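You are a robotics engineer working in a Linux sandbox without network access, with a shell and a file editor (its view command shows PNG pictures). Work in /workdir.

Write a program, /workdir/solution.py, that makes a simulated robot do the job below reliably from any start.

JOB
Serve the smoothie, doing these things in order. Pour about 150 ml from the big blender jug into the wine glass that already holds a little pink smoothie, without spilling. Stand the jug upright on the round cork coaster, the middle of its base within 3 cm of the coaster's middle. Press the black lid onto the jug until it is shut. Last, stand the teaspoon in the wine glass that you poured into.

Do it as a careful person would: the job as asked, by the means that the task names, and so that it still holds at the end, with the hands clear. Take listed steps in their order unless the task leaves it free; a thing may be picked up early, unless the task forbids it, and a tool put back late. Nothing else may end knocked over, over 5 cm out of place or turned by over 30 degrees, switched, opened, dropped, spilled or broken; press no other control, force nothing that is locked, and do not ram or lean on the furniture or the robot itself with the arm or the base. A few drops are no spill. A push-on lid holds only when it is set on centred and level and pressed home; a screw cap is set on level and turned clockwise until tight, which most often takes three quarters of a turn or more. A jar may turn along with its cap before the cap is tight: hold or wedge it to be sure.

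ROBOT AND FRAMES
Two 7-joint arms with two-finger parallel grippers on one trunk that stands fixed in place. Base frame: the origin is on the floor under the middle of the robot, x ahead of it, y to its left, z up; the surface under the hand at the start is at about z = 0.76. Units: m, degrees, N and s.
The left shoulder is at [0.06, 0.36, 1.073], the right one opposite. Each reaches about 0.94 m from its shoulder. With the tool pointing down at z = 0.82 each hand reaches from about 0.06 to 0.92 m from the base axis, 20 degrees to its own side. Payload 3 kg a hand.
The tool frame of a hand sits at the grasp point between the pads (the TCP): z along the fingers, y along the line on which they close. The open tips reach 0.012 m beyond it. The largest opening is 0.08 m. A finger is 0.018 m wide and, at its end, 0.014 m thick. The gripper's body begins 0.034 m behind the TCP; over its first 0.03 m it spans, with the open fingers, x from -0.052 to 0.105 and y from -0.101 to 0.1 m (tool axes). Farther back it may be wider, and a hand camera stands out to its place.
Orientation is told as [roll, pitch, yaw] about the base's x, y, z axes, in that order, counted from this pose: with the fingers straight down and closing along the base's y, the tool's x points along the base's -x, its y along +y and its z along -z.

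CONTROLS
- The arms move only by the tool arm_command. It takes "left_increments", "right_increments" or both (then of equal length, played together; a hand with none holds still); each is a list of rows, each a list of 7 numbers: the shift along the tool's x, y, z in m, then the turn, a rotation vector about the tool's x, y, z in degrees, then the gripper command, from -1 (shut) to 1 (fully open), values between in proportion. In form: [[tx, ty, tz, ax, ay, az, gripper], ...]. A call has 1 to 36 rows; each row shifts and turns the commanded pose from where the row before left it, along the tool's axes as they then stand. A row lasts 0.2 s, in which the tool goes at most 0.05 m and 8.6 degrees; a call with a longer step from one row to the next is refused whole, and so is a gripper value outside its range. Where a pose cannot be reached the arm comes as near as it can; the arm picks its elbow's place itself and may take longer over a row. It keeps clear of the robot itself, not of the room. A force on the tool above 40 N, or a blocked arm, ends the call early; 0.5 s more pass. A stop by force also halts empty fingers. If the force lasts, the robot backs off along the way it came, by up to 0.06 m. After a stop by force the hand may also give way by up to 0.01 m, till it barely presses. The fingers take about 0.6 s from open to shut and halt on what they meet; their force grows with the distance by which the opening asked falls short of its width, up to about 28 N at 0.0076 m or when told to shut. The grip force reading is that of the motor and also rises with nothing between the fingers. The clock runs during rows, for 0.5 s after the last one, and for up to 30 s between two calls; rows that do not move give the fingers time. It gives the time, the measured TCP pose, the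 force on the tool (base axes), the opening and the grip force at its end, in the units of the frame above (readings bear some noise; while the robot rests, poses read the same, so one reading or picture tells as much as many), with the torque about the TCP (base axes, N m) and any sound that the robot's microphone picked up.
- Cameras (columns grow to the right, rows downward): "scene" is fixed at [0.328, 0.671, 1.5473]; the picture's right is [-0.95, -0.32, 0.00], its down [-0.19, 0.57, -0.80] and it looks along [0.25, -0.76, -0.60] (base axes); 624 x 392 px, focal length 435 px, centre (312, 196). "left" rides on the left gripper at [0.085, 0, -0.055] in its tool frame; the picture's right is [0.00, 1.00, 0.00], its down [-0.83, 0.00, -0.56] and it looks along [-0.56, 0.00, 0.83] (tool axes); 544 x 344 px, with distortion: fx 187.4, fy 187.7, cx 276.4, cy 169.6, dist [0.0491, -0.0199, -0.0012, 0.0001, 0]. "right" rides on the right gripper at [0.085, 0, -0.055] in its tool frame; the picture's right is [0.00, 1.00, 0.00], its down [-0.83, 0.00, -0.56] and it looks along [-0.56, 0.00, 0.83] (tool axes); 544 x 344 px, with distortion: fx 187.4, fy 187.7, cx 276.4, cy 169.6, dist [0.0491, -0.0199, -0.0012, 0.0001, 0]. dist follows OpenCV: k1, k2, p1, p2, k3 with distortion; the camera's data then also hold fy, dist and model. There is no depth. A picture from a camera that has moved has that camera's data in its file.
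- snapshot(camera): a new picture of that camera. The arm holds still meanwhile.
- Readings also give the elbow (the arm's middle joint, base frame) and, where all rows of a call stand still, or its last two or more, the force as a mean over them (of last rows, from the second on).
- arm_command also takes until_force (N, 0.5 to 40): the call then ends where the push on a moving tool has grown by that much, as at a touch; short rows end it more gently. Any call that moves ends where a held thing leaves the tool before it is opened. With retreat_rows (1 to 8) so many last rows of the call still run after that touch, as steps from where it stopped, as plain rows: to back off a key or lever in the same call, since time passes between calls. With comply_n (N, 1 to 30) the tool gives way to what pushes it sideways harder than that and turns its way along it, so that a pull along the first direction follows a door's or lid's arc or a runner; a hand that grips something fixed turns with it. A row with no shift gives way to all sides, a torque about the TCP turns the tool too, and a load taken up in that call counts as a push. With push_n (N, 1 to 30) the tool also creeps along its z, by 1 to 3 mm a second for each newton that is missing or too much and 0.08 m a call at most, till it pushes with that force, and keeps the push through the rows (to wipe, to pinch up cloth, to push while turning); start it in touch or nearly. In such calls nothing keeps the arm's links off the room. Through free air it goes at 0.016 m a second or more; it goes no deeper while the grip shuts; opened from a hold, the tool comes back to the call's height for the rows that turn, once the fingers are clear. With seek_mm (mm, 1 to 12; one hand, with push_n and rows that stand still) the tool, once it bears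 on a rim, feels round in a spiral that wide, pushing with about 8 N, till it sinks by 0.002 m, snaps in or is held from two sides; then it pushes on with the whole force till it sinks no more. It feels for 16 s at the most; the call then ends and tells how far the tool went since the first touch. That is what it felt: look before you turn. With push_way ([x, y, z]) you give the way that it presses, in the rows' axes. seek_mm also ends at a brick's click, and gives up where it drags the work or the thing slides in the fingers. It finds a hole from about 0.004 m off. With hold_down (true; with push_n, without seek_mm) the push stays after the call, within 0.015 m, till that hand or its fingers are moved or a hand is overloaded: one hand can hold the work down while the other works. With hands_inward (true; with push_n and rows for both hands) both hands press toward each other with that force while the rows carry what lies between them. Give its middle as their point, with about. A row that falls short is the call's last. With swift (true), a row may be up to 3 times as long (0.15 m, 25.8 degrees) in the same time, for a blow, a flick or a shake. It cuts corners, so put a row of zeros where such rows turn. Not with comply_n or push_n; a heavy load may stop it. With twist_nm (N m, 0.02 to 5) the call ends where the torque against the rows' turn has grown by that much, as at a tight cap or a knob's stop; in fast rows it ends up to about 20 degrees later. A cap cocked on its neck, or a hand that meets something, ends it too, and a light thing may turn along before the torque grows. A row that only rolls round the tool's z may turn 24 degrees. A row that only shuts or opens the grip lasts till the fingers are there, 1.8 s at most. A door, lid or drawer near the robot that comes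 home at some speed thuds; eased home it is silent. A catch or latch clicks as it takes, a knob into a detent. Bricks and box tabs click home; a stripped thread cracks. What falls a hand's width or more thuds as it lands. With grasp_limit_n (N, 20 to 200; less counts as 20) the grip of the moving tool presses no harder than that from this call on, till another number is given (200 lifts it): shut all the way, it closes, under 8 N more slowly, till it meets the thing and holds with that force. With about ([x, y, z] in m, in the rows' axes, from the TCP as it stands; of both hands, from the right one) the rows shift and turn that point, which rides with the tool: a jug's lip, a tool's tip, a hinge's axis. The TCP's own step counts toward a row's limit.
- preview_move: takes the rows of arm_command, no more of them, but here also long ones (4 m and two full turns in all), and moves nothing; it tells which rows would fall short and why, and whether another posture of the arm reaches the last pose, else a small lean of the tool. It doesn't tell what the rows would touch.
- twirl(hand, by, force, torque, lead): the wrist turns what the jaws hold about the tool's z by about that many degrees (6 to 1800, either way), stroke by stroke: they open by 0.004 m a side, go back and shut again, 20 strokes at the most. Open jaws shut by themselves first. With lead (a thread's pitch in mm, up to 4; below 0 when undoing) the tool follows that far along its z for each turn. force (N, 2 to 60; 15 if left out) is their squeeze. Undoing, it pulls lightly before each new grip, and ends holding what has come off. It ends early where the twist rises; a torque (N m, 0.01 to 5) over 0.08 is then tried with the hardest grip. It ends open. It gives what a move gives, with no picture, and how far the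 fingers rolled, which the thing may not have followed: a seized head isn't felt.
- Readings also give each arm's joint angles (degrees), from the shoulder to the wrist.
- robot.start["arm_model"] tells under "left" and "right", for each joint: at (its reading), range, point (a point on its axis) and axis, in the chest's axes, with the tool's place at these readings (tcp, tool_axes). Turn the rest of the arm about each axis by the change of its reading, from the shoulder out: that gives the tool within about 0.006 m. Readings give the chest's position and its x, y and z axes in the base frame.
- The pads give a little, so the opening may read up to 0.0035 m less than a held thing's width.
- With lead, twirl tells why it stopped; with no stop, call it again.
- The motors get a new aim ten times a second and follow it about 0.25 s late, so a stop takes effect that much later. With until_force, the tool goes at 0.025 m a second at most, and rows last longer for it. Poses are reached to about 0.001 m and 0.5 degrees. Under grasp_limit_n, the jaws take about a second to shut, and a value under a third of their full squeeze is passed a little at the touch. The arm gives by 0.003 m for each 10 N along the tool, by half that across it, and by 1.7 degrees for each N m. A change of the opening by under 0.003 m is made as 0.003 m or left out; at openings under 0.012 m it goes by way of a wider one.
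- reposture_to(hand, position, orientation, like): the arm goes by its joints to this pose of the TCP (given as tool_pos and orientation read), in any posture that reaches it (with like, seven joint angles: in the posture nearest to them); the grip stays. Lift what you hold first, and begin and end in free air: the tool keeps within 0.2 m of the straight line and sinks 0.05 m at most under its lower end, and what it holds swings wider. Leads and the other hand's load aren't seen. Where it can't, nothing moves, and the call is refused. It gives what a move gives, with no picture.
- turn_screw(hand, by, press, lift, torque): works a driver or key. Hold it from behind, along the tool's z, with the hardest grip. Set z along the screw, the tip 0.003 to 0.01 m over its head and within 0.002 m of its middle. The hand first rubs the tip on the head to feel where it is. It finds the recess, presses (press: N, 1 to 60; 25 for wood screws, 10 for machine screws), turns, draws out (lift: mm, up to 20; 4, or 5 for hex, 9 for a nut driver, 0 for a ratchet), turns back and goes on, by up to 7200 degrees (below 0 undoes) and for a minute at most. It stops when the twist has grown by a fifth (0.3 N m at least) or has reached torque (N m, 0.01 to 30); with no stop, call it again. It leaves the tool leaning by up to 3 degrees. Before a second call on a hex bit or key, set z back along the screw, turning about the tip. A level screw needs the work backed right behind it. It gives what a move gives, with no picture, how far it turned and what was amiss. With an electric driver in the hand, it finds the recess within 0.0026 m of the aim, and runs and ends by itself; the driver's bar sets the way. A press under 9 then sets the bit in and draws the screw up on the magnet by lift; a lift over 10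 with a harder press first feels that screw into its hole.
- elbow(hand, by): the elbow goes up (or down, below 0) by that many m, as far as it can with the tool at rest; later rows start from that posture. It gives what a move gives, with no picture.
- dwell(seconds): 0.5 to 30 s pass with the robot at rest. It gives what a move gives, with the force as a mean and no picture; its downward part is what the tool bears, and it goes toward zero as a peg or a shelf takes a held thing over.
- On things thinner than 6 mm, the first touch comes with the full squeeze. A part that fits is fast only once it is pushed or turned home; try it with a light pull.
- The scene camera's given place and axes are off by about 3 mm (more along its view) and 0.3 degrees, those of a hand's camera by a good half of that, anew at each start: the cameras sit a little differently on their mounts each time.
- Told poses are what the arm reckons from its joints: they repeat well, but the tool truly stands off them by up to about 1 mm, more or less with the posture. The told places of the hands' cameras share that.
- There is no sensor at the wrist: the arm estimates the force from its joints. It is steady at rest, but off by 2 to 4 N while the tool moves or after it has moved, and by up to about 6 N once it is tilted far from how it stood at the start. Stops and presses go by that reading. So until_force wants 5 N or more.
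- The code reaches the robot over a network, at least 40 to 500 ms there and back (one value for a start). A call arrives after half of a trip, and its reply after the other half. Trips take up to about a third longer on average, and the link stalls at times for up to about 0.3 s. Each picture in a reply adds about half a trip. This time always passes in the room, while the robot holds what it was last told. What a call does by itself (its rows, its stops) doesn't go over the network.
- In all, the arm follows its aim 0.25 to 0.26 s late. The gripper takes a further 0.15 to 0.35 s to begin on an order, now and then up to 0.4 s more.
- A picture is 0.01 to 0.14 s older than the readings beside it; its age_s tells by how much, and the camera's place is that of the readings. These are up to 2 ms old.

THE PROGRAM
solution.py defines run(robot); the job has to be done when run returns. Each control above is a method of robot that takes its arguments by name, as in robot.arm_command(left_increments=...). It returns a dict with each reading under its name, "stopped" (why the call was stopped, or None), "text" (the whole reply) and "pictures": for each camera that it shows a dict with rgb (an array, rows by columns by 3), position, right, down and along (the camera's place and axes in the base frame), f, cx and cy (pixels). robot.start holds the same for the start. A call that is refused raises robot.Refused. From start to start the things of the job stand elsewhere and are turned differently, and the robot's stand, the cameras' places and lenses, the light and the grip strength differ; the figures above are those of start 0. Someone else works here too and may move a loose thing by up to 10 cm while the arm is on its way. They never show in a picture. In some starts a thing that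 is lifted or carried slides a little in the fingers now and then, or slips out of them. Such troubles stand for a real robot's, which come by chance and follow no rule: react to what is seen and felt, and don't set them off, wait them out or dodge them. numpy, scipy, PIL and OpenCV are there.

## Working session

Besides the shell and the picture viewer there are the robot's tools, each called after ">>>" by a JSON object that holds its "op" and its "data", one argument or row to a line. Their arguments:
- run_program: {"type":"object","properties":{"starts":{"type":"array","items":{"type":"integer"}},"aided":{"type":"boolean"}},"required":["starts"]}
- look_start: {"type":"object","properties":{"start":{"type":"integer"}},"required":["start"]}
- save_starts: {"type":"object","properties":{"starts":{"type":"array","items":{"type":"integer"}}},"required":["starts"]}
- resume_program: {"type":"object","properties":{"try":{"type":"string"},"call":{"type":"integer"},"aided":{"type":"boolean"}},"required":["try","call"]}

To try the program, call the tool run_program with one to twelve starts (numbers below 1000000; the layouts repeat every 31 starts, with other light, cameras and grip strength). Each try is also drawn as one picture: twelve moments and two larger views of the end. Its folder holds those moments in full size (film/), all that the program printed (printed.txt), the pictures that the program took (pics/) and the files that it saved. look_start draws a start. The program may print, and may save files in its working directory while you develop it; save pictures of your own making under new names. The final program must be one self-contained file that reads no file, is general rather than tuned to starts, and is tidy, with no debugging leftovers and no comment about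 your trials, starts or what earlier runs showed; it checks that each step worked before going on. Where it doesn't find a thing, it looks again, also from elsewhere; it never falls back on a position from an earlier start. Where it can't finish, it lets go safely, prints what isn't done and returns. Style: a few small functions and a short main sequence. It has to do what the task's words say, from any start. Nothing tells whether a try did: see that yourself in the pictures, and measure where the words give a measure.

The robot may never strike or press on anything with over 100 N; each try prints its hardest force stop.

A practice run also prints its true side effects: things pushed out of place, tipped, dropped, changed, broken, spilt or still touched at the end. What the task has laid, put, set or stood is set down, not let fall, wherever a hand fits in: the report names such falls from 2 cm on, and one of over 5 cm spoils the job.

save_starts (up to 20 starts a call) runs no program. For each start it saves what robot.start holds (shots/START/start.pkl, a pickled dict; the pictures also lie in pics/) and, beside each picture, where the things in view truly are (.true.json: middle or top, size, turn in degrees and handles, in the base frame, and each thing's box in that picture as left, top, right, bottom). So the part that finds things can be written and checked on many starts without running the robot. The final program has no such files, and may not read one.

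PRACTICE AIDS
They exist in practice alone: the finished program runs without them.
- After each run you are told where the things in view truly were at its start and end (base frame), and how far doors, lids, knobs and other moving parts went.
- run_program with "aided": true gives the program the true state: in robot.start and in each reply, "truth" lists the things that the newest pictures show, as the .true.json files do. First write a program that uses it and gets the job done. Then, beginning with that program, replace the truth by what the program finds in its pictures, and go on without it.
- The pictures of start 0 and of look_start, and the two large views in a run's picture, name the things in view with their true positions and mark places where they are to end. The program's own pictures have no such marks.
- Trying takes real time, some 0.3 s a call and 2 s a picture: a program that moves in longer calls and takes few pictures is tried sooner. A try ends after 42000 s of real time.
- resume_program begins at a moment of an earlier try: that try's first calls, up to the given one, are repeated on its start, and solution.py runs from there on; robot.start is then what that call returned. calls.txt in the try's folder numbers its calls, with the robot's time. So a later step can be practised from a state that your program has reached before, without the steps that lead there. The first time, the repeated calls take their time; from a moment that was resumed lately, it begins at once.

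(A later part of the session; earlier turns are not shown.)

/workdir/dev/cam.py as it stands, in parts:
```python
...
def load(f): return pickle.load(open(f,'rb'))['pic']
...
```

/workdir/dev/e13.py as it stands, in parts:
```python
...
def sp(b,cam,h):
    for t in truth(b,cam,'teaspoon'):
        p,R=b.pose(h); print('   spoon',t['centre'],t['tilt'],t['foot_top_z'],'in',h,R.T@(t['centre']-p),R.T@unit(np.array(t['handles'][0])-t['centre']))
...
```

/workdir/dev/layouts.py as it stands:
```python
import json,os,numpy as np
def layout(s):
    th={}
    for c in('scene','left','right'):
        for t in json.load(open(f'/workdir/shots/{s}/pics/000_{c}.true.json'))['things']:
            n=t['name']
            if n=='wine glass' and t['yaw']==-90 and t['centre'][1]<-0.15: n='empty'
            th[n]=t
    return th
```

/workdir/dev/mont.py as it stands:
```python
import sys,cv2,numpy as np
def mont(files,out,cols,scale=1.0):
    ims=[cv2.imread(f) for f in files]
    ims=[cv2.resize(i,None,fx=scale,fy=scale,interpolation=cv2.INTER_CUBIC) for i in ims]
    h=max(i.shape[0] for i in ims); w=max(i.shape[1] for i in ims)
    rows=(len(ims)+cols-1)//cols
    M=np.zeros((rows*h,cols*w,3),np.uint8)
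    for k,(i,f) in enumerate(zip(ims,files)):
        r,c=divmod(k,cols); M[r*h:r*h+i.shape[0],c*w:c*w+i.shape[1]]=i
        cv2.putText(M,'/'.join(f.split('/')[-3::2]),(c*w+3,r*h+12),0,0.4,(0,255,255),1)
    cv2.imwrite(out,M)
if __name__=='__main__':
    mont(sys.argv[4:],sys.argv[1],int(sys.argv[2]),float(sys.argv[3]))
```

```bash
cd /workdir; cat dev/lab.py dev/base.py dev/ex.py dev/t_cal.py dev/cam.py
```

```text
import sys,pickle,json,glob,os; sys.path.insert(0,'/workdir/dev')
import numpy as np, cv2
np.set_printoptions(precision=4, suppress=True, linewidth=200)
from cam import tile
from layouts import layout
def src(*names):
    return ''.join(open(f).read() for n in names for f in sorted(glob.glob(f'/workdir/src/{n}*.py')))
def start(s): return pickle.load(open(f'/workdir/shots/{s}/start.pkl','rb'))
def canvas(v,k=2): return cv2.resize(v.picture['rgb'][...,::-1],None,fx=k,fy=k,interpolation=cv2.INTER_CUBIC)
def dots(im,v,P,col=(0,255,0),k=2,r=1):
    for u in v.pixels(np.asarray(P,float).reshape(-1,3)):
        if np.all(np.abs(u)<3000): cv2.circle(im,tuple(int(round(a)) for a in (u+0.5)*k-0.5),r,col,-1)
    return im
import numpy as np, cv2, pickle, time
from scipy.spatial.transform import Rotation as Rot
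np.set_printoptions(precision=4, suppress=True, linewidth=200)
R0 = np.diag([-1., 1., -1.])
def rpy(r,p,y): return Rot.from_euler('xyz',[r,p,y],degrees=True).as_matrix()@R0
def rot(axis,deg): return Rot.from_rotvec(np.radians(deg)*np.asarray(axis,float)/np.linalg.norm(axis)).as_matrix()
def unit(v): v=np.asarray(v,float); return v/np.linalg.norm(v)
CAMP=np.array([0.085,0,-0.055]); CAMR=np.array([[0,1,0],[-0.8275,0,-0.5614],[-0.5614,0,0.8275]]).T
class Bot:
    def __init__(s,robot):
        s.r=robot; s.last=robot.start; s.grip={h:(1. if s.last[h+'_gripper_width']>0.07 else -1.) for h in('left','right')}; s.n=0
    def pose(s,h): return np.array(s.last[h+'_tool_pos']), rpy(*s.last[h+'_orientation'])
    def rows(s,h,way,step=0.03,turn=7.,start=None):
        p,R=start or s.pose(h); out=[]
        for q,Q in way:
            q=np.asarray(q,float); w=Rot.from_matrix(R.T@Q).as_rotvec()
            n=max(1,int(np.ceil(max(np.linalg.norm(q-p)/step,np.degrees(np.linalg.norm(w))/turn))))
            d=(q-p)/n; dR=Rot.from_rotvec(w/n).as_matrix()
            for i in range(n):
                out.append([*(R.T@d),*np.degrees(w/n),s.grip[h]]); R=R@dR
            p,R=q,Q
        return [[float(x) for x in r] for r in out]
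    def send(s,h,rows,**kw):
        for i in range(0,len(rows),36):
            s.last=s.r.arm_command(**{h+'_increments':rows[i:i+36]},**kw)
            if s.last['stopped']: print('STOP',s.last['stopped']); break
        return s.last
    def go(s,h,p,R,step=0.04,turn=8.,**kw):
        r=s.send(h,s.rows(h,[(p,R)],step,turn),**kw); q,Q=s.pose(h)
        print(h,'err',q-p,round(np.degrees(Rot.from_matrix(R.T@Q).magnitude()),2),'F',r[h+'_contact_force'],'M',r[h+'_moment'],'q',r[h+'_joint angles'],'w',r[h+'_gripper_width'],r[h+'_gripper_force'],'t',r['time'])
        return r
    def jaw(s,h,g,n=1,**kw):
        s.grip[h]=g; r=s.send(h,[[0,0,0,0,0,0,g]]*n,**kw); print('jaw',r[h+'_gripper_width'],r[h+'_gripper_force'],'F',r[h+'_contact_force'],'M',r[h+'_moment']); return r
    def snap(s,c,name=None):
        r=s.r.snapshot(camera=c); pic=r['pictures'][c]
        if name: pickle.dump({'pic':pic,'truth':r.get('truth'),'r':{k:v for k,v in r.items() if k!='pictures'}},open(name+'.pkl','wb'))
        return pic
def lookpose(cam,target,side=(0,1,0)):
    a=unit(np.array(target,float)-cam); r=np.array(side,float); r=unit(r-a*(r@a)); d=np.cross(a,r)
    R=np.c_[r,d,a]@CAMR.T
    U,_,V=np.linalg.svd(R); R=U@V
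    return np.array(cam,float)-R@CAMP,R
def truth(b,cam,name,snap=True):
    r=b.r.snapshot(camera=cam); b.last={**b.last,**{k:v for k,v in r.items() if k!='pictures'}}
    return [t for t in r['truth'] if t['name']==name]
def jugpose(t):
    c=np.array(t['centre']); h=np.array(t['handles'][0]); y=np.radians(t['yaw']); 
    return c+0.031*np.array([np.cos(y),np.sin(y),0])-[0,0,0.1125], t['yaw']
def tr(b,cam='right'):
    t=truth(b,cam,'blender jug')
    for x in t:
        d=np.array(x['centre'])-x['handles'][0]; tilt=np.degrees(np.arctan2(-d[2],np.hypot(*d[:2])*np.sign(d[:2]@[np.cos(np.radians(x['yaw'])),np.sin(np.radians(x['yaw']))])))-25.5
        p,R=b.pose('left')
        print('TRUTH',x['centre'],x['yaw'],x['tilt'],round(tilt,1),x['foot_top_z'],'handle in tool',R.T@(x['handles'][0]-p),'centre',R.T@(x['centre']-p))
    return t
def grip_R(s,beta,phi,up=1):
    b=np.radians(beta); z=np.array([np.sin(b),-s*np.cos(b),0]); c=np.array([np.cos(b),s*np.sin(b),0]); f=np.radians(phi)
    x=(np.array([0,0,1.])*np.cos(f)-c*np.sin(f))*(1 if up else -1)
    return np.c_[x,np.cross(z,x),z]
def to_rpy(R): return [float(x) for x in Rot.from_matrix(R@R0).as_euler('xyz',degrees=True)]
def Rz(a): return rot([0,0,1],a)
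def Ry(a): return rot([0,1,0],a)
def jugfull(t):
    from scipy.optimize import least_squares
    c=np.array(t['centre']); d=np.array(t['handles'][0])-c
    def res(x):
        R=Rz(x[0])@Ry(x[1])@rot([1,0,0],x[2])
        return np.r_[(R@[-0.088,0,0.042]-d)/0.0005,((x[0]-t['yaw']+180)%360-180)/0.3*max(0.1,abs(np.cos(np.radians(x[1])))),(np.degrees(np.arccos(R[2,2]))-t['tilt'])/0.3,x[2]/20]
    x=least_squares(res,[t['yaw'],t['tilt']*0.9,0.5]).x
    R=Rz(x[0])@Ry(x[1])@rot([1,0,0],x[2])
    return c+R@[0.031,0,-0.1125],R,x
def lowlip(A,R,r=0.069):
    a=R[:,2]; dn=unit(np.array([0,0,-1.])+a*a[2]); return A+a*0.225+dn*r
from lab import *
exec(src('00','10'))
def tool(st,h): return np.array(st[h+'_tool_pos']),Rotation.from_euler('xyz',st[h+'_orientation'],degrees=True).as_matrix()@DOWNWARD,st[h+'_gripper_width']
out=[];ims=[]
for s in range(40):
    st=start(s)
    for h in('left','right'):
        p,R,w=tool(st,h); pic=st['pictures'][h]; d=camera_shift(pic,p,R,w); out.append(d)
        if s<3 or s==25:
            print(s,h,d,R.T@(pic['position']-p),pic['f'],pic['cx'],pic['cy'])
            v=View(pic,R@d); steps = np.linspace(-0.007, 0.007, 8)
            e=np.array([[0.009, PAD_A, s + PAD_Z] for s in steps] + [[s, PAD_C, PAD_ZC] for s in steps]) + w / 2 * Y
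            im=canvas(v,3); dots(im,v,p+np.r_[e,e*[1,-1,1]]@R.T,k=3); v.hide_gripper(p,R,w)
            m=cv2.resize(np.isnan(v.colours[...,0]).astype(np.uint8),None,fx=3,fy=3,interpolation=0); cv2.drawContours(im,cv2.findContours(m,1,1)[0],-1,(0,0,255),1)
            ims.append(im[600:,100:-100])
out=np.array(out); print(out.mean(0),out.std(0),np.abs(out-out.mean(0)).max(0))
cv2.imwrite('v/a.png',tile(ims[:3],1))
import numpy as np, cv2, pickle, json
np.set_printoptions(precision=4, suppress=True, linewidth=200)
def project(pic,P):
    P=np.asarray(P,float)-pic['position']
    z=P@pic['along']; x=P@pic['right']/z; y=P@pic['down']/z
    if 'dist' in pic:
        k1,k2,p1,p2,k3=pic['dist']; r2=x*x+y*y; k=1+r2*(k1+r2*(k2+r2*k3))
        x,y=x*k+2*p1*x*y+p2*(r2+2*x*x), y*k+p1*(r2+2*y*y)+2*p2*x*y
    return np.stack([pic['f']*x+pic['cx'],pic.get('fy',pic['f'])*y+pic['cy']],-1)
def rect(pic,o,u,v,ur,vr,res=0.0004,grid=0.01,gain=1.0,off=0.):
    us=np.arange(ur[0],ur[1],res); vs=np.arange(vr[1],vr[0],-res)
    P=np.array(o)+us[None,:,None]*np.array(u)+vs[:,None,None]*np.array(v)
    uv=project(pic,P).astype(np.float32)+off
    im=cv2.remap(pic['rgb'][...,::-1].copy(),uv[...,0],uv[...,1],cv2.INTER_CUBIC)
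    if gain!=1:
        f=im.astype(np.float32); im=np.clip(f+gain*(f-cv2.GaussianBlur(f,(0,0),12)),0,255).astype(np.uint8)
    if grid:
        for a in np.arange(np.ceil(ur[0]/grid),ur[1]/grid)*grid:
            for b in np.arange(np.ceil(vr[0]/grid),vr[1]/grid)*grid:
                cv2.circle(im,(int(round((a-ur[0])/res)),int(round((vr[1]-b)/res))),1,(0,255,0),-1)
            if round(a/grid)%2==0: cv2.putText(im,'%d'%round(a*1000),(int((a-ur[0])/res)-10,12),0,0.35,(0,0,0),1)
        for b in np.arange(np.ceil(vr[0]/grid),vr[1]/grid)*grid:
            if round(b/grid)%2==0: cv2.putText(im,'%d'%round(b*1000),(0,int((vr[1]-b)/res)+4),0,0.35,(0,0,0),1)
    return im
def load(f): return pickle.load(open(f,'rb'))['pic']
def loadpng(f):
    p=json.load(open(f[:-4]+'.json')); p={k:(np.array(v) if isinstance(v,list) else v) for k,v in p.items()}; p['rgb']=cv2.imread(f)[...,::-1].copy(); return p
def tile(ims,cols):
    h=max(i.shape[0] for i in ims); w=max(i.shape[1] for i in ims); rows=(len(ims)+cols-1)//cols
    M=np.zeros((rows*h,cols*w,3),np.uint8)
    for k,i in enumerate(ims):
        r,c=divmod(k,cols); M[r*h:r*h+i.shape[0],c*w:c*w+i.shape[1]]=i if i.ndim==3 else i[...,None]
    return M
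```

View /workdir/start0/pics/000_scene.png

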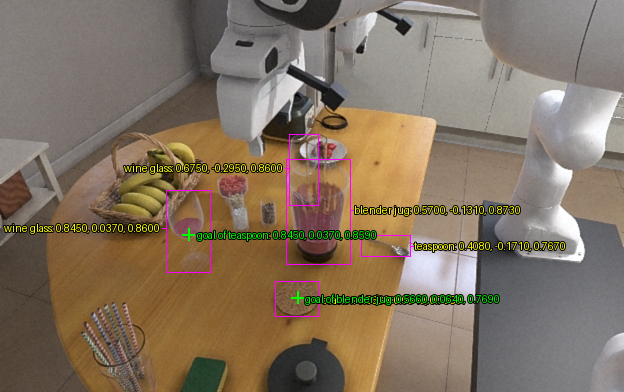

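```bash
cd /workdir; for f in e4 e5 e6 e7 e8 e9 e10 e11 e13 kin layouts; do echo "#### $f"; cat dev/$f.py; done
```

```text
#### e4
def run(robot):
    b=Bot(robot)
    t=[t for t in robot.start['truth'] if t['name']=='blender jug'][0]
    A,yaw=jugpose(t)
    b.go('left',[0.4,0.42,1.2],rpy(0,0,-40))
    P=np.array([-0.100,0,0.200])
    b.go('right',A+Rz(yaw)@P+[0,0,0.1],rpy(0,0,yaw)); b.jaw('right',0.2)
    b.go('right',A+Rz(yaw)@P,rpy(0,0,yaw),step=0.02)
    b.jaw('right',-1)
    for a0,a1 in ((yaw,45),(45,0),(0,-45)):
        way=[(A+Rz(a)@P,rpy(0,0,a)) for a in np.linspace(a0,a1,10)[1:]]
        r=b.send('right',b.rows('right',way,turn=5.1)); print(r['right_contact_force'],r['right_moment'],r['right_joint angles'],r['right_gripper_width'])
        tr(b)
    b.jaw('right',0.2)
    b.go('right',A+Rz(-45)@P+[0,0,0.1],rpy(0,0,-45))
    A,yaw=jugpose(tr(b)[0])
    b.go('right',*lookpose(np.array([0.72,-0.15,1.08]),A+[0.1,0.05,0.15],(-1,0,0)))
    R=Rz(yaw)@grip_R(-1,16,40); p=A+Rz(yaw)@[-0.119,0,0.145]
    b.last=robot.reposture_to(hand='left',position=[float(x) for x in p-R[:,2]*0.07+[0,0,0.25]],orientation=to_rpy(R),like=[74,20,-17,120,-94,76,10]); print(b.last['left_joint angles'])
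    b.go('left',p-R[:,2]*0.07,R)
    b.jaw('left',0.5)
    b.go('left',p,R,step=0.01,until_force=10)
    tr(b); b.snap('left')
#### e5
def run(robot):
    b=Bot(robot); b.grip['right']=0.2
    A=np.array([0.54,0.072,0.76]); yaw=-45; G=np.array([0.847,0.157,0.959])
    Rg=grip_R(-1,16,40); pg=np.array([-0.119,0,0.145])
    b.jaw('left',-1); tr(b)
    b.go('left',A+Rz(yaw)@pg+[0,0,0.03],Rz(yaw)@Rg,step=0.005); tr(b)
    b.go('left',A+Rz(yaw)@pg+[0,0,0.22],Rz(yaw)@Rg,step=0.02)
    b.go('right',*lookpose(np.array([0.77,-0.12,1.05]),G+[-0.05,0.03,0.0],(-1,0,0)))
    tr(b)
    L=np.array([0.08,0,0.225]); e=Rz(yaw)@[1,0,0]
    for th in (0,20,35,45,55,60,65,70,75,80):
        Rj=Rz(yaw)@Ry(th); low=min((Rj@(np.array([0.055,0,0.0])-L))[2],0)
        lip=G-0.012*e+[0,0,0.03-low]
        b.go('left',lip+Rj@(pg-L),Rj@Rg,step=0.015,turn=3)
        print('th',th); tr(b)
#### e6
def run(robot):
    b=Bot(robot); b.grip['right']=0.2; b.grip['left']=-1
    G=np.array([0.847,0.157,0.959])
    b.go('right',*lookpose(np.array([0.82,-0.085,1.03]),G+[-0.04,0.02,0.02],(-1,0,0)))
    for th in (66,68,70,72,74,76,78,80,82):
        t=truth(b,'right','blender jug')[0]; A,Rj,x=jugfull(t); p,R=b.pose('left')
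        print('jug',x,'lip-G',lowlip(A,Rj)-G,'inhand',R.T@(A-p),Rot.from_matrix(R.T@Rj).as_rotvec(degrees=True))
        a=Rj[:,2]; e=unit([a[0],a[1],0]); cur=np.degrees(np.arccos(a[2]))
        D=rot(np.cross([0,0,1],e),th-cur); L=lowlip(A,Rj)
        lip=G-0.012*e+[0,0,0.02+max(0,66-th)*0.002]
        b.go('left',lip+D@(p-L),D@R,step=0.015,turn=1.5)
        b.snap('right')
        r=robot.dwell(seconds=2.0); print('th',th,r['left_contact_force'],r['left_moment'],r['text'][-100:] if 'sound' in r['text'] else '')
    print(truth(b,'right','wine glass')); b.snap('left'); b.snap('scene')
#### e7
def run(robot):
    b=Bot(robot); b.grip['right']=0.2; b.grip['left']=-1
    G=np.array([0.847,0.157,0.959])
    t=truth(b,'right','blender jug')[0]; A,Rj,x=jugfull(t); p,R=b.pose('left')
    a=Rj[:,2]; e=unit([a[0],a[1],0]); L=lowlip(A,Rj)
    way=[]
    for d in (2,4,8,12,16):
        D=rot(np.cross([0,0,1],e),d); way.append((L+D@(p-L),D@R))
    print(robot.preview_move(left_increments=b.rows('left',way))['text'])
    b.go('right',*lookpose(np.array([0.77,-0.12,1.05]),G+[-0.05,0.03,0.0],(-1,0,0)))
    print(robot.preview_move(left_increments=b.rows('left',way))['text'])
#### e8
def state(b):
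    t=truth(b,'right','blender jug')[0]; A,Rj,x=jugfull(t); p,R=b.pose('left')
    print('jug',x.round(1),'tilt',t['tilt'],'A',A,'| TCP in jug',Rj.T@(p-A),'axes z,y in jug',(Rj.T@R)[:,2].round(2),(Rj.T@R)[:,1].round(2))
    return A,Rj,p,R
def run(robot):
    b=Bot(robot); b.grip['right']=0.2; b.grip['left']=-1
    G=np.array([0.847,0.157,0.959])
    for th in (70,55,45,35,25,15,5,0,0,0,0):
        A,Rj,p,R=state(b); b.snap('left')
        a=Rj[:,2]; cur=np.degrees(np.arccos(a[2]))
        if cur>20: e=unit([a[0],a[1],0])
        D=rot(np.cross([0,0,1],unit([a[0],a[1],0])),th-cur); L=A+Rj@[0.069,0,0.225]
        low=min((D@(A+Rj@[0.055,0,0]-L))[2],0)
        lip=G-(0.012+max(0,70-th)*0.002)*e+[0,0,0.03-low*min(1,(75-th)/40)]
        b.go('left',lip+D@(p-L),D@R,step=0.02,turn=3)
    state(b); b.snap('left'); b.snap('scene')
#### e9
def state(b,cam='right'):
    t=truth(b,cam,'blender jug')[0]; A,Rj,x=jugfull(t); p,R=b.pose('left')
    print('jug',x.round(1),'tilt',t['tilt'],'A',A,'| TCP in jug',Rj.T@(p-A),'axes z,y in jug',(Rj.T@R)[:,2].round(2),(Rj.T@R)[:,1].round(2))
    return A,Rj,p,R
def run(robot):
    b=Bot(robot); b.grip['right']=0.2; b.grip['left']=-1
    C=np.array([0.701,0.109,0.766]); K=np.array([0.578,0.292,0.795])
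    A,Rj,p,R=state(b)
    b.go('right',*lookpose(np.array([0.72,-0.28,1.12]),C+[0,0,0.12],(-1,0,0)))
    D=Rz(0)@Rj.T
    b.go('left',np.r_[C[:2],A[2]]+D@(p-A),D@R,step=0.03,turn=5)
    b.go('left',C+[0,0,0.04]+D@(p-A),D@R,step=0.03,turn=5)
    A,Rj,p,R=state(b)
    b.go('left',p+C-A-[0,0,0.02],R,step=0.005,until_force=8); state(b)
    b.jaw('left',-0.1); state(b)
    b.jaw('left',0.5); A,Rj,p,R=state(b)
    b.go('left',p-R[:,2]*0.07,R,step=0.015); state(b)
    b.go('left',p-R[:,2]*0.07+[0,0,0.22],R)
    b.last=robot.reposture_to(hand='left',position=[float(x) for x in K+[0,0,0.25]],orientation=[0,0,0],like=[4,-10,1,97,0,93,5]); print(b.last['left_joint angles'])
    b.jaw('left',1); b.snap('left'); print(truth(b,'left','blender lid'))
#### e10
def lid(b,cam='right'):
    r=b.r.snapshot(camera=cam)
    for t in r['truth']:
        if t['name'] in('blender lid','blender jug'): print('   ',{k:v for k,v in t.items() if k not in('box','size')})
def run(robot):
    b=Bot(robot); b.grip['right']=0.2; b.grip['left']=1
    A=np.array([0.707,0.114,0.766]); K=np.array([0.578,0.300,0.795]); R=rpy(0,0,0)
    b.go('left',K+[0,0,0.08],R); b.snap('left'); b.go('left',K,R,step=0.02); b.snap('left'); b.jaw('left',-1); 
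    b.go('left',K+[0,0,0.27],R); b.snap('left'); 
    b.go('right',*lookpose(np.array([0.72,-0.14,1.05]),A+[0,0,0.25],(-1,0,0))); lid(b)
    b.go('left',A+[0,0,0.3],R); b.go('left',A+[0,0,0.275],R); b.snap('left'); lid(b)
    r=b.go('left',A+[0,0,0.22],R,step=0.005,until_force=6); print(r['text'][:400]); lid(b); b.snap('left')
    for f in (15,30):
        r=b.send('left',[[0,0,0,0,0,0,-1]]*8,push_n=f); print(r['text'][:600]); lid(b)
#### e11
def lid(b,cam='right'):
    r=b.r.snapshot(camera=cam)
    for t in r['truth']:
        if t['name'] in('blender lid','blender jug'): print('   ',t['name'],t['centre'],t['tilt'],t['foot_top_z'])
def show(r): print(r['left_tool_pos'],r['left_contact_force'],r['left_gripper_width'],r['stopped'],[l for l in r['text'].split('\n') if not l.startswith(('left_','right_','chest','time'))],[k for k in r if not k.startswith(('left_','right_','chest','time'))])
def run(robot):
    b=Bot(robot); b.grip['right']=0.2; b.grip['left']=-1
    for f in (10,15,20,25,30,30):
        r=b.send('left',[[0,0,0,0,0,0,-1]]*8,push_n=f); show(r); lid(b)
    for i in range(6):
        r=b.send('left',[[0,0,-0.003,0,0,0,-1]]*1); show(r); lid(b)
#### e13
def aim(h,g): return Rz(h)@Ry(-g)@R0   # fingers tipped by g from straight down toward heading h; camera behind/below
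def sp(b,cam,h):
    for t in truth(b,cam,'teaspoon'):
        p,R=b.pose(h); print('   spoon',t['centre'],t['tilt'],t['foot_top_z'],'in',h,R.T@(t['centre']-p),R.T@unit(np.array(t['handles'][0])-t['centre']))
def run(robot):
    b=Bot(robot); b.grip['right']=-0.1; b.grip['left']=1
    S=np.array([0.514,-0.244,0.7735]); hd=unit([0.018,-0.008,0]); G=np.array([0.847,0.157,0.76])
    R=rpy(0,0,-24); q=S-0.005*hd
    b.go('right',q+[0,0,0.02],R); b.go('right',q,R,step=0.01); b.jaw('right',-1); b.go('right',q+[0,0,0.1],R,step=0.02); sp(b,'right','right')
    H=np.array([0.5,-0.05,1.2]); RH=aim(50,90)
    b.go('right',[0.48,-0.2,1.15],rpy(0,0,20)); b.go('right',H,RH); 
    end=H+RH@[-0.063,0,0.011]
    gam,lam=20,10; RL=Rz(50)@Ry(gam-lam)@R0
    b.jaw('left',0); b.go('left',end-RL[:,2]*0.06+[0,0.1,0.02],RL); b.go('left',end-RL[:,2]*0.04,RL); sp(b,'left','right'); b.snap('scene')
    b.go('left',end,RL,step=0.015); b.jaw('left',-1); sp(b,'left','left'); b.jaw('right',0.2); 
    b.go('right',H-RH[:,2]*0.08,RH); sp(b,'left','left'); b.snap('right')
    b.go('right',*lookpose(np.array([0.80,-0.12,1.05]),G+[0,0,0.2],(-1,0,0)))
    for a in (-30,-110): b.go('left',[0.6,0.1,1.25],rpy(0,0,a))
    h=-14; e=Rz(h)@[1,0,0]; RI=aim(h,gam)@Rz(180); down=aim(h,lam)[:,2]
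    b.go('left',G+[0,0,0.22]-0.128*down,RI); sp(b,'left','left'); sp(b,'right','left')
    b.go('left',G+[0,0,0.105]-0.128*down,RI,step=0.01); sp(b,'right','left'); b.snap('left')
    b.go('left',G+[0,0,0.08]-0.128*down,RI,step=0.003,until_force=5); sp(b,'right','left')
    b.jaw('left',0.2); sp(b,'right','left'); p,R=b.pose('left'); b.go('left',p-R[:,2]*0.08,R); sp(b,'right','left'); print(truth(b,'left','wine glass'))
#### kin
import numpy as np, pickle
from scipy.spatial.transform import Rotation as Rot
def skew(a): return np.array([[0,-a[2],a[1]],[a[2],0,-a[0]],[-a[1],a[0],0]])
class Kin:
    def __init__(s,start,h):
        m=start['arm_model'][h]; c=np.array(start['chest position'])
        s.at=np.array(m['at']); s.lim=np.array(m['range']); s.pt=np.array(m['point'])+c
        s.ax=np.array(m['axis']); s.ax/=np.linalg.norm(s.ax,axis=1)[:,None]
        s.tcp=np.array(m['tcp'])+c; s.R=np.array(m['tool_axes']).T
        s.K=[skew(a) for a in s.ax]; s.K2=[k@k for k in s.K]
    def fk(s,q):
        R=np.eye(3); t=np.zeros(3); P=np.zeros((7,3)); A=np.zeros((7,3))
        for i,d in enumerate(np.radians(q-s.at)):
            P[i]=R@s.pt[i]+t; A[i]=R@s.ax[i]
            R=R@(np.eye(3)+np.sin(d)*s.K[i]+(1-np.cos(d))*s.K2[i]); t=P[i]-R@s.pt[i]
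        return R@s.tcp+t,R@s.R,P,A
    def ik(s,p,R,q,margin=3,it=60):
        q=np.array(q,float); lo,hi=s.lim[:,0]+margin,s.lim[:,1]-margin
        for k in range(it):
            x,X,P,A=s.fk(q)
            e=np.r_[p-x,0.3*Rot.from_matrix(R@X.T).as_rotvec()]
            if np.linalg.norm(e)<3e-4: return q
            J=np.r_[np.cross(A,x-P).T,0.3*A.T]
            for _ in range(3):
                dq=np.degrees(J.T@np.linalg.solve(J@J.T+4e-4*np.eye(6),e))
                bad=((q<=lo)&(dq<0))|((q>=hi)&(dq>0))
                if not bad.any(): break
                J[:,bad]=0
            q=np.clip(q+dq*min(1,25/(np.abs(dq).max()+1e-9)),lo,hi)
        return None
    def margin(s,q): return np.minimum(q-s.lim[:,0],s.lim[:,1]-q).min()
#### layouts
import json,os,numpy as np
def layout(s):
    th={}
    for c in('scene','left','right'):
        for t in json.load(open(f'/workdir/shots/{s}/pics/000_{c}.true.json'))['things']:
            n=t['name']
            if n=='wine glass' and t['yaw']==-90 and t['centre'][1]<-0.15: n='empty'
            th[n]=t
    return th
```

```bash
cd /workdir; cat dev/tab.py; python3 dev/tab.py | head -50; python3 -c "
import json;print(json.dumps(json.load(open('shots/0/pics/000_scene.true.json')))[:3500])"
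```

```text
import json,pickle,glob,os
for s in sorted(int(x) for x in os.listdir('shots')):
    th={}
    for c in('scene','left','right'):
        for t in json.load(open(f'shots/{s}/pics/000_{c}.true.json'))['things']:
            th[(t['name'],tuple(t['centre']))]=t
    d=pickle.load(open(f'shots/{s}/start.pkl','rb'))
    print(s,d['left_tool_pos'],d['right_tool_pos'],d['chest position'],d['pictures']['scene']['position'],d['pictures']['scene']['f'],d['pictures']['left']['f'])
    for k,t in sorted(th.items()): print('    ',t['name'],t['centre'],t['size'],t['yaw'],t['foot_top_z'],t.get('handles',''))
0 [0.5573, 0.1703, 1.2512] [0.5262, -0.202, 1.242] [-0.0, 0.0, 1.0729] [0.328  0.671  1.5473] 435.3 187.4
     blender jug [0.57, -0.131, 0.873] [0.205, 0.143, 0.225] 90.0 [0.76, 0.985] [[0.57, -0.219, 0.915]]
     coaster [0.566, 0.064, 0.763] [0.1, 0.1, 0.006] -50.0 [0.76, 0.766] 
     teaspoon [0.408, -0.171, 0.767] [0.14, 0.029, 0.014] 164.0 [0.76, 0.774] [[0.427, -0.176, 0.767]]
     wine glass [0.675, -0.295, 0.86] [0.077, 0.077, 0.2] -90.0 [0.76, 0.959] 
     wine glass [0.845, 0.037, 0.86] [0.077, 0.077, 0.2] 122.0 [0.76, 0.959] 
1 [0.4637, 0.3337, 1.2211] [0.471, -0.1161, 1.2785] [0.0002, 0.0002, 1.0731] [ 1.3221 -0.2068  1.4639] 499.5 187.4
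     blender jug [0.699, -0.029, 0.873] [0.205, 0.143, 0.225] 90.0 [0.76, 0.985] [[0.699, -0.117, 0.915]]
     coaster [0.63, 0.163, 0.763] [0.1, 0.1, 0.006] 152.0 [0.76, 0.766] 
     teaspoon [0.598, -0.307, 0.767] [0.14, 0.029, 0.014] 164.0 [0.76, 0.774] [[0.617, -0.312, 0.767]]
     wine glass [0.739, 0.306, 0.86] [0.077, 0.077, 0.2] -64.0 [0.76, 0.959] 
2 [0.5143, 0.1655, 1.289] [0.4996, -0.2466, 1.2284] [-0.0001, -0.0, 1.073] [0.7821 0.6064 1.7111] 452.0 187.4
     blender jug [0.646, -0.046, 0.873] [0.205, 0.143, 0.225] 90.0 [0.76, 0.985] [[0.646, -0.134, 0.915]]
     coaster [0.464, -0.001, 0.763] [0.1, 0.1, 0.006] 15.0 [0.76, 0.766] 
     teaspoon [0.498, -0.152, 0.767] [0.14, 0.029, 0.014] 109.0 [0.76, 0.774] [[0.504, -0.17, 0.767]]
     wine glass [0.725, -0.245, 0.86] [0.077, 0.077, 0.2] -90.0 [0.76, 0.959] 
     wine glass [0.937, -0.017, 0.86] [0.077, 0.077, 0.2] -133.0 [0.76, 0.959] 
3 [0.5401, 0.3235, 1.2412] [0.6187, -0.2129, 1.2637] [-0.0001, -0.0, 1.073] [0.8578 0.4857 1.7193] 459.6 187.4
     blender jug [0.616, 0.0, 0.873] [0.205, 0.143, 0.225] 90.0 [0.76, 0.985] [[0.616, -0.088, 0.915]]
     coaster [0.458, -0.027, 0.763] [0.1, 0.1, 0.006] -82.0 [0.76, 0.766] 
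     teaspoon [0.453, -0.242, 0.767] [0.14, 0.029, 0.014] 81.0 [0.76, 0.774] [[0.45, -0.261, 0.767]]
     wine glass [0.725, -0.245, 0.86] [0.077, 0.077, 0.2] -90.0 [0.76, 0.959] 
     wine glass [0.851, 0.148, 0.86] [0.077, 0.077, 0.2] 106.0 [0.76, 0.959] 
4 [0.5848, 0.3275, 1.2636] [0.6324, -0.2038, 1.2047] [0.0001, -0.0001, 1.0729] [0.1334 0.7091 1.4615] 502.7 187.4
     blender jug [0.57, -0.081, 0.873] [0.205, 0.143, 0.225] 90.0 [0.76, 0.985] [[0.57, -0.169, 0.915]]
     coaster [0.4, 0.003, 0.763] [0.1, 0.1, 0.006] 173.0 [0.76, 0.766] 
     paper straw [0.745, 0.435, 0.868] [0.197, 0.006, 0.006] 145.0 [0.77, 0.967] 
     paper straw [0.752, 0.441, 0.868] [0.197, 0.006, 0.006] 134.0 [0.77, 0.967] 
     paper straw [0.772, 0.386, 0.868] [0.197, 0.006, 0.006] -84.0 [0.77, 0.967] 
     paper straw [0.785, 0.39, 0.868] [0.197, 0.006, 0.006] -50.0 [0.77, 0.967] 
     shot glass of chia seeds [0.729, -0.108, 0.798] [0.039, 0.039, 0.077] -90.0 [0.76, 0.837] 
     tall glass [0.67, -0.345, 0.835] [0.064, 0.062, 0.15] -90.0 [0.76, 0.91] 
     teaspoon [0.549, -0.256, 0.767] [0.14, 0.029, 0.014] 151.0 [0.76, 0.774] [[0.566, -0.265, 0.767]]
     wine glass [0.666, 0.247, 0.86] [0.077, 0.077, 0.2] 45.0 [0.76, 0.959] 
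     wine glass [0.675, -0.245, 0.86] [0.077, 0.077, 0.2] -90.0 [0.76, 0.959] 
5 [0.558, 0.3752, 1.2499] [0.4668, -0.1329, 1.2695] [-0.0, -0.0002, 1.0731] [0.9426 0.5283 1.6764] 498.7 187.4
     blender jug [0.629, 0.09, 0.873] [0.205, 0.143, 0.225] 90.0 [0.76, 0.985] [[0.629, 0.002, 0.915]]
     coaster [0.461, 0.139, 0.763] [0.1, 0.1, 0.006] -175.0 [0.76, 0.766] 
     teaspoon [0.557, -0.319, 0.767] [0.14, 0.029, 0.014] 35.0 [0.76, 0.774] [[0.541, -0.33, 0.767]]
     wine glass [0.81, 0.057, 0.86] [0.077, 0.077, 0.2] 76.0 [0.76, 0.959] 
6 [0.5152, 0.14, 1.2207] [0.5996, -0.2433, 1.2906] [0.0001, 0.0, 1.0731] [ 1.3896 -0.6105  1.7828] 538.5 187.4
     blender jug [0.553, -0.198, 0.873] [0.205, 0.143, 0.225] 90.0 [0.76, 0.985] [[0.553, -0.286, 0.915]]
     coaster [0.429, 0.062, 0.763] [0.1, 0.1, 0.006] -70.0 [0.76, 0.766] 
     teaspoon [0.562, -0.4, 0.767] [0.14, 0.029, 0.014] -107.0 [0.76, 0.774] [[0.567, -0.382, 0.767]]
     wine glass [0.675, -0.295, 0.86] [0.077, 0.077, 0.2] -90.0 [0.76, 0.959] 
     wine glass [0.733, 0.152, 0.86] [0.077, 0.077, 0.2] 22.0 [0.76, 0.959] 
7 [0.555, 0.2462, 1.2334] [0.5676, -0.1834, 1.2112] [-0.0001, 0.0001, 1.0728] [0.6671 0.751  1.5387] 496.7 187.4
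     blender jug [0.62, -0.131, 0.873] [0.205, 0.143, 0.225] 90.0 [0.76, 0.985] [[0.62, -0.219, 0.915]]
     coaster [0.497, 0.074, 0.763] [0.1, 0.1, 0.006] -97.0 [0.76, 0.766] 
     teaspoon [0.453, -0.151, 0.767] [0.14, 0.029, 0.014] 167.0 [0.76, 0.774] [[0.472, -0.155, 0.767]]
{"time_s": 0.0, "things": [{"name": "blender jug", "centre": [0.57, -0.131, 0.873], "size": [0.205, 0.143, 0.225], "yaw": 90.0, "tilt": 0, "foot_top_z": [0.76, 0.985], "handles": [[0.57, -0.219, 0.915]], "box": [286, 159, 350, 264]}, {"name": "wine glass", "centre": [0.845, 0.037, 0.86], "size": [0.077, 0.077, 0.2], "yaw": 122.0, "tilt": 0, "foot_top_z": [0.76, 0.959], "box": [166, 190, 210, 272]}, {"name": "coaster", "centre": [0.566, 0.064, 0.763], "size": [0.1, 0.1, 0.006], "yaw": -50.0, "tilt": 0, "foot_top_z": [0.76, 0.766], "box": [275, 281, 318, 316]}, {"name": "teaspoon", "centre": [0.408, -0.171, 0.767], "size": [0.14, 0.029, 0.014], "yaw": 164.0, "tilt": 0, "foot_top_z": [0.76, 0.774], "handles": [[0.427, -0.176, 0.767]], "box": [361, 235, 410, 256]}, {"name": "wine glass", "centre": [0.675, -0.295, 0.86], "size": [0.077, 0.077, 0.2], "yaw": -90.0, "tilt": 0, "foot_top_z": [0.76, 0.959], "box": [289, 134, 318, 205]}]}Traceback (most recent call last):
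  File "/workdir/dev/tab.py", line 8, in <module>
    print(s,d['left_tool_pos'],d['right_tool_pos'],d['chest position'],d['pictures']['scene']['position'],d['pictures']['scene']['f'],d['pictures']['left']['f'])
    ~~~~~^^^^^^^^^^^^^^^^^^^^^^^^^^^^^^^^^^^^^^^^^^^^^^^^^^^^^^^^^^^^^^^^^^^^^^^^^^^^^^^^^^^^^^^^^^^^^^^^^^^^^^^^^^^^^^^^^^^^^^^^^^^^^^^^^^^^^^^^^^^^^^^^^^^^^^^^
BrokenPipeError: [Errno 32] Broken pipe
```

```bash
cd /workdir; cat > dev/tab2.py <<'E'
from lab import *
for s in range(31):
    L=layout(s); j=L['blender jug']; sp=L.get('teaspoon'); 
    hd=np.array(sp['handles'][0])-sp['centre'] if sp else None
    print(s,'J',np.round(np.array(j['centre'][:2])+[0,0.031],3),'G',L['wine glass']['centre'][:2],'C',L['coaster']['centre'][:2],'S',sp and sp['centre'][:2],sp and round(np.degrees(np.arctan2(hd[1],hd[0]))),'E',L.get('empty',{}).get('centre',[0,0])[:2],'L',L.get('blender lid',{}).get('centre'))
E
cd dev; python3 tab2.py; cd ..; python3 dev/mont.py v/a.png 3 1 shots/{1,6,13}/pics/000_scene.png shots/{1,6,13}/pics/000_left.png shots/{1,6,13}/pics/000_right.png
```

```text
0 J [ 0.57 -0.1 ] G [0.845, 0.037] C [0.566, 0.064] S [0.408, -0.171] -15 E [0.675, -0.295] L None
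1 J [0.699 0.002] G [0.739, 0.306] C [0.63, 0.163] S [0.598, -0.307] -15 E [0, 0] L None
2 J [ 0.646 -0.015] G [0.937, -0.017] C [0.464, -0.001] S [0.498, -0.152] -72 E [0.725, -0.245] L None
3 J [0.616 0.031] G [0.851, 0.148] C [0.458, -0.027] S [0.453, -0.242] -99 E [0.725, -0.245] L None
4 J [ 0.57 -0.05] G [0.666, 0.247] C [0.4, 0.003] S [0.549, -0.256] -28 E [0.675, -0.245] L None
5 J [0.629 0.121] G [0.81, 0.057] C [0.461, 0.139] S [0.557, -0.319] -145 E [0, 0] L None
6 J [ 0.553 -0.167] G [0.733, 0.152] C [0.429, 0.062] S [0.562, -0.4] 74 E [0.675, -0.295] L None
7 J [ 0.62 -0.1 ] G [0.822, 0.255] C [0.497, 0.074] S [0.453, -0.151] -12 E [0.725, -0.295] L None
8 J [ 0.591 -0.083] G [0.681, 0.086] C [0.476, 0.061] S [0.44, -0.14] -125 E [0.725, -0.295] L None
9 J [ 0.53 -0.01] G [0.806, 0.215] C [0.394, 0.132] S [0.521, -0.337] -152 E [0.675, -0.195] L None
10 J [ 0.55  -0.207] G [0.779, -0.006] C [0.493, 0.086] S [0.598, -0.429] 96 E [0.725, -0.295] L None
11 J [0.636 0.076] G [0.858, 0.114] C [0.456, 0.09] S [0.488, -0.084] -69 E [0, 0] L None
12 J [ 0.482 -0.095] G [0.65, 0.073] C [0.404, 0.062] S [0.391, -0.38] 69 E [0.675, -0.295] L None
13 J [ 0.654 -0.044] G [0.678, 0.196] C [0.503, 0.122] S [0.568, -0.317] 87 E [0.725, -0.245] L None
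14 J [ 0.655 -0.059] G [0.815, 0.081] C [0.66, 0.113] S [0.55, -0.455] 55 E [0.725, -0.245] L [0.528, 0.292, 0.782]
15 J [ 0.4   -0.161] G [0.741, -0.013] C [0.61, 0.057] S [0.55, -0.383] 125 E [0.675, -0.295] L None
16 J [ 0.54  -0.253] G [0.685, 0.169] C [0.646, -0.01] S [0.427, -0.403] -96 E [0, 0] L None
17 J [ 0.62 -0.05] G [0.871, 0.179] C [0.469, 0.038] S [0.545, -0.354] -15 E [0, 0] L None
18 J [ 0.599 -0.1  ] G [0.796, 0.013] C [0.486, 0.053] S [0.462, -0.282] 72 E [0, 0] L None
19 J [ 0.639 -0.057] G [0.85, 0.094] C [0.489, 0.085] S [0.476, -0.343] 145 E [0.725, -0.245] L None
20 J [0.57 0.  ] G [0.719, 0.3] C [0.444, 0.158] S [0.47, -0.311] 152 E [0.675, -0.195] L None
21 J [ 0.62 -0.05] G [0.919, 0.254] C [0.646, 0.132] S [0.559, -0.289] -111 E [0.725, -0.245] L None
22 J [ 0.652 -0.054] G [0.785, 0.17] C [0.555, 0.119] S [0.445, -0.073] 129 E [0, 0] L None
23 J [0.573 0.104] G [0.702, 0.242] C [0.409, 0.048] S [0.438, -0.254] -133 E [0.675, -0.195] L None
24 J [ 0.602 -0.172] G [0.699, 0.166] C [0.518, 0.088] S [0.462, -0.085] 96 E [0.725, -0.245] L None
25 J [0.54  0.072] G [0.847, 0.157] C [0.701, 0.109] S [0.515, -0.244] -24 E [0, 0] L None
26 J [ 0.63 -0.06] G [0.702, 0.256] C [0.621, 0.113] S [0.479, -0.135] -131 E [0.725, -0.245] L None
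27 J [ 0.468 -0.111] G [0.673, -0.028] C [0.583, 0.118] S [0.565, -0.347] 165 E [0.725, -0.245] L None
28 J [0.637 0.014] G [0.781, 0.138] C [0.461, -0.028] S [0.508, -0.346] 6 E [0.725, -0.245] L None
29 J [0.597 0.02 ] G [0.822, 0.167] C [0.418, 0.007] S [0.513, -0.263] 84 E [0.675, -0.245] L None
30 J [ 0.62 -0.05] G [0.709, 0.15] C [0.453, -0.013] S [0.486, -0.227] -62 E [0, 0] L None
```

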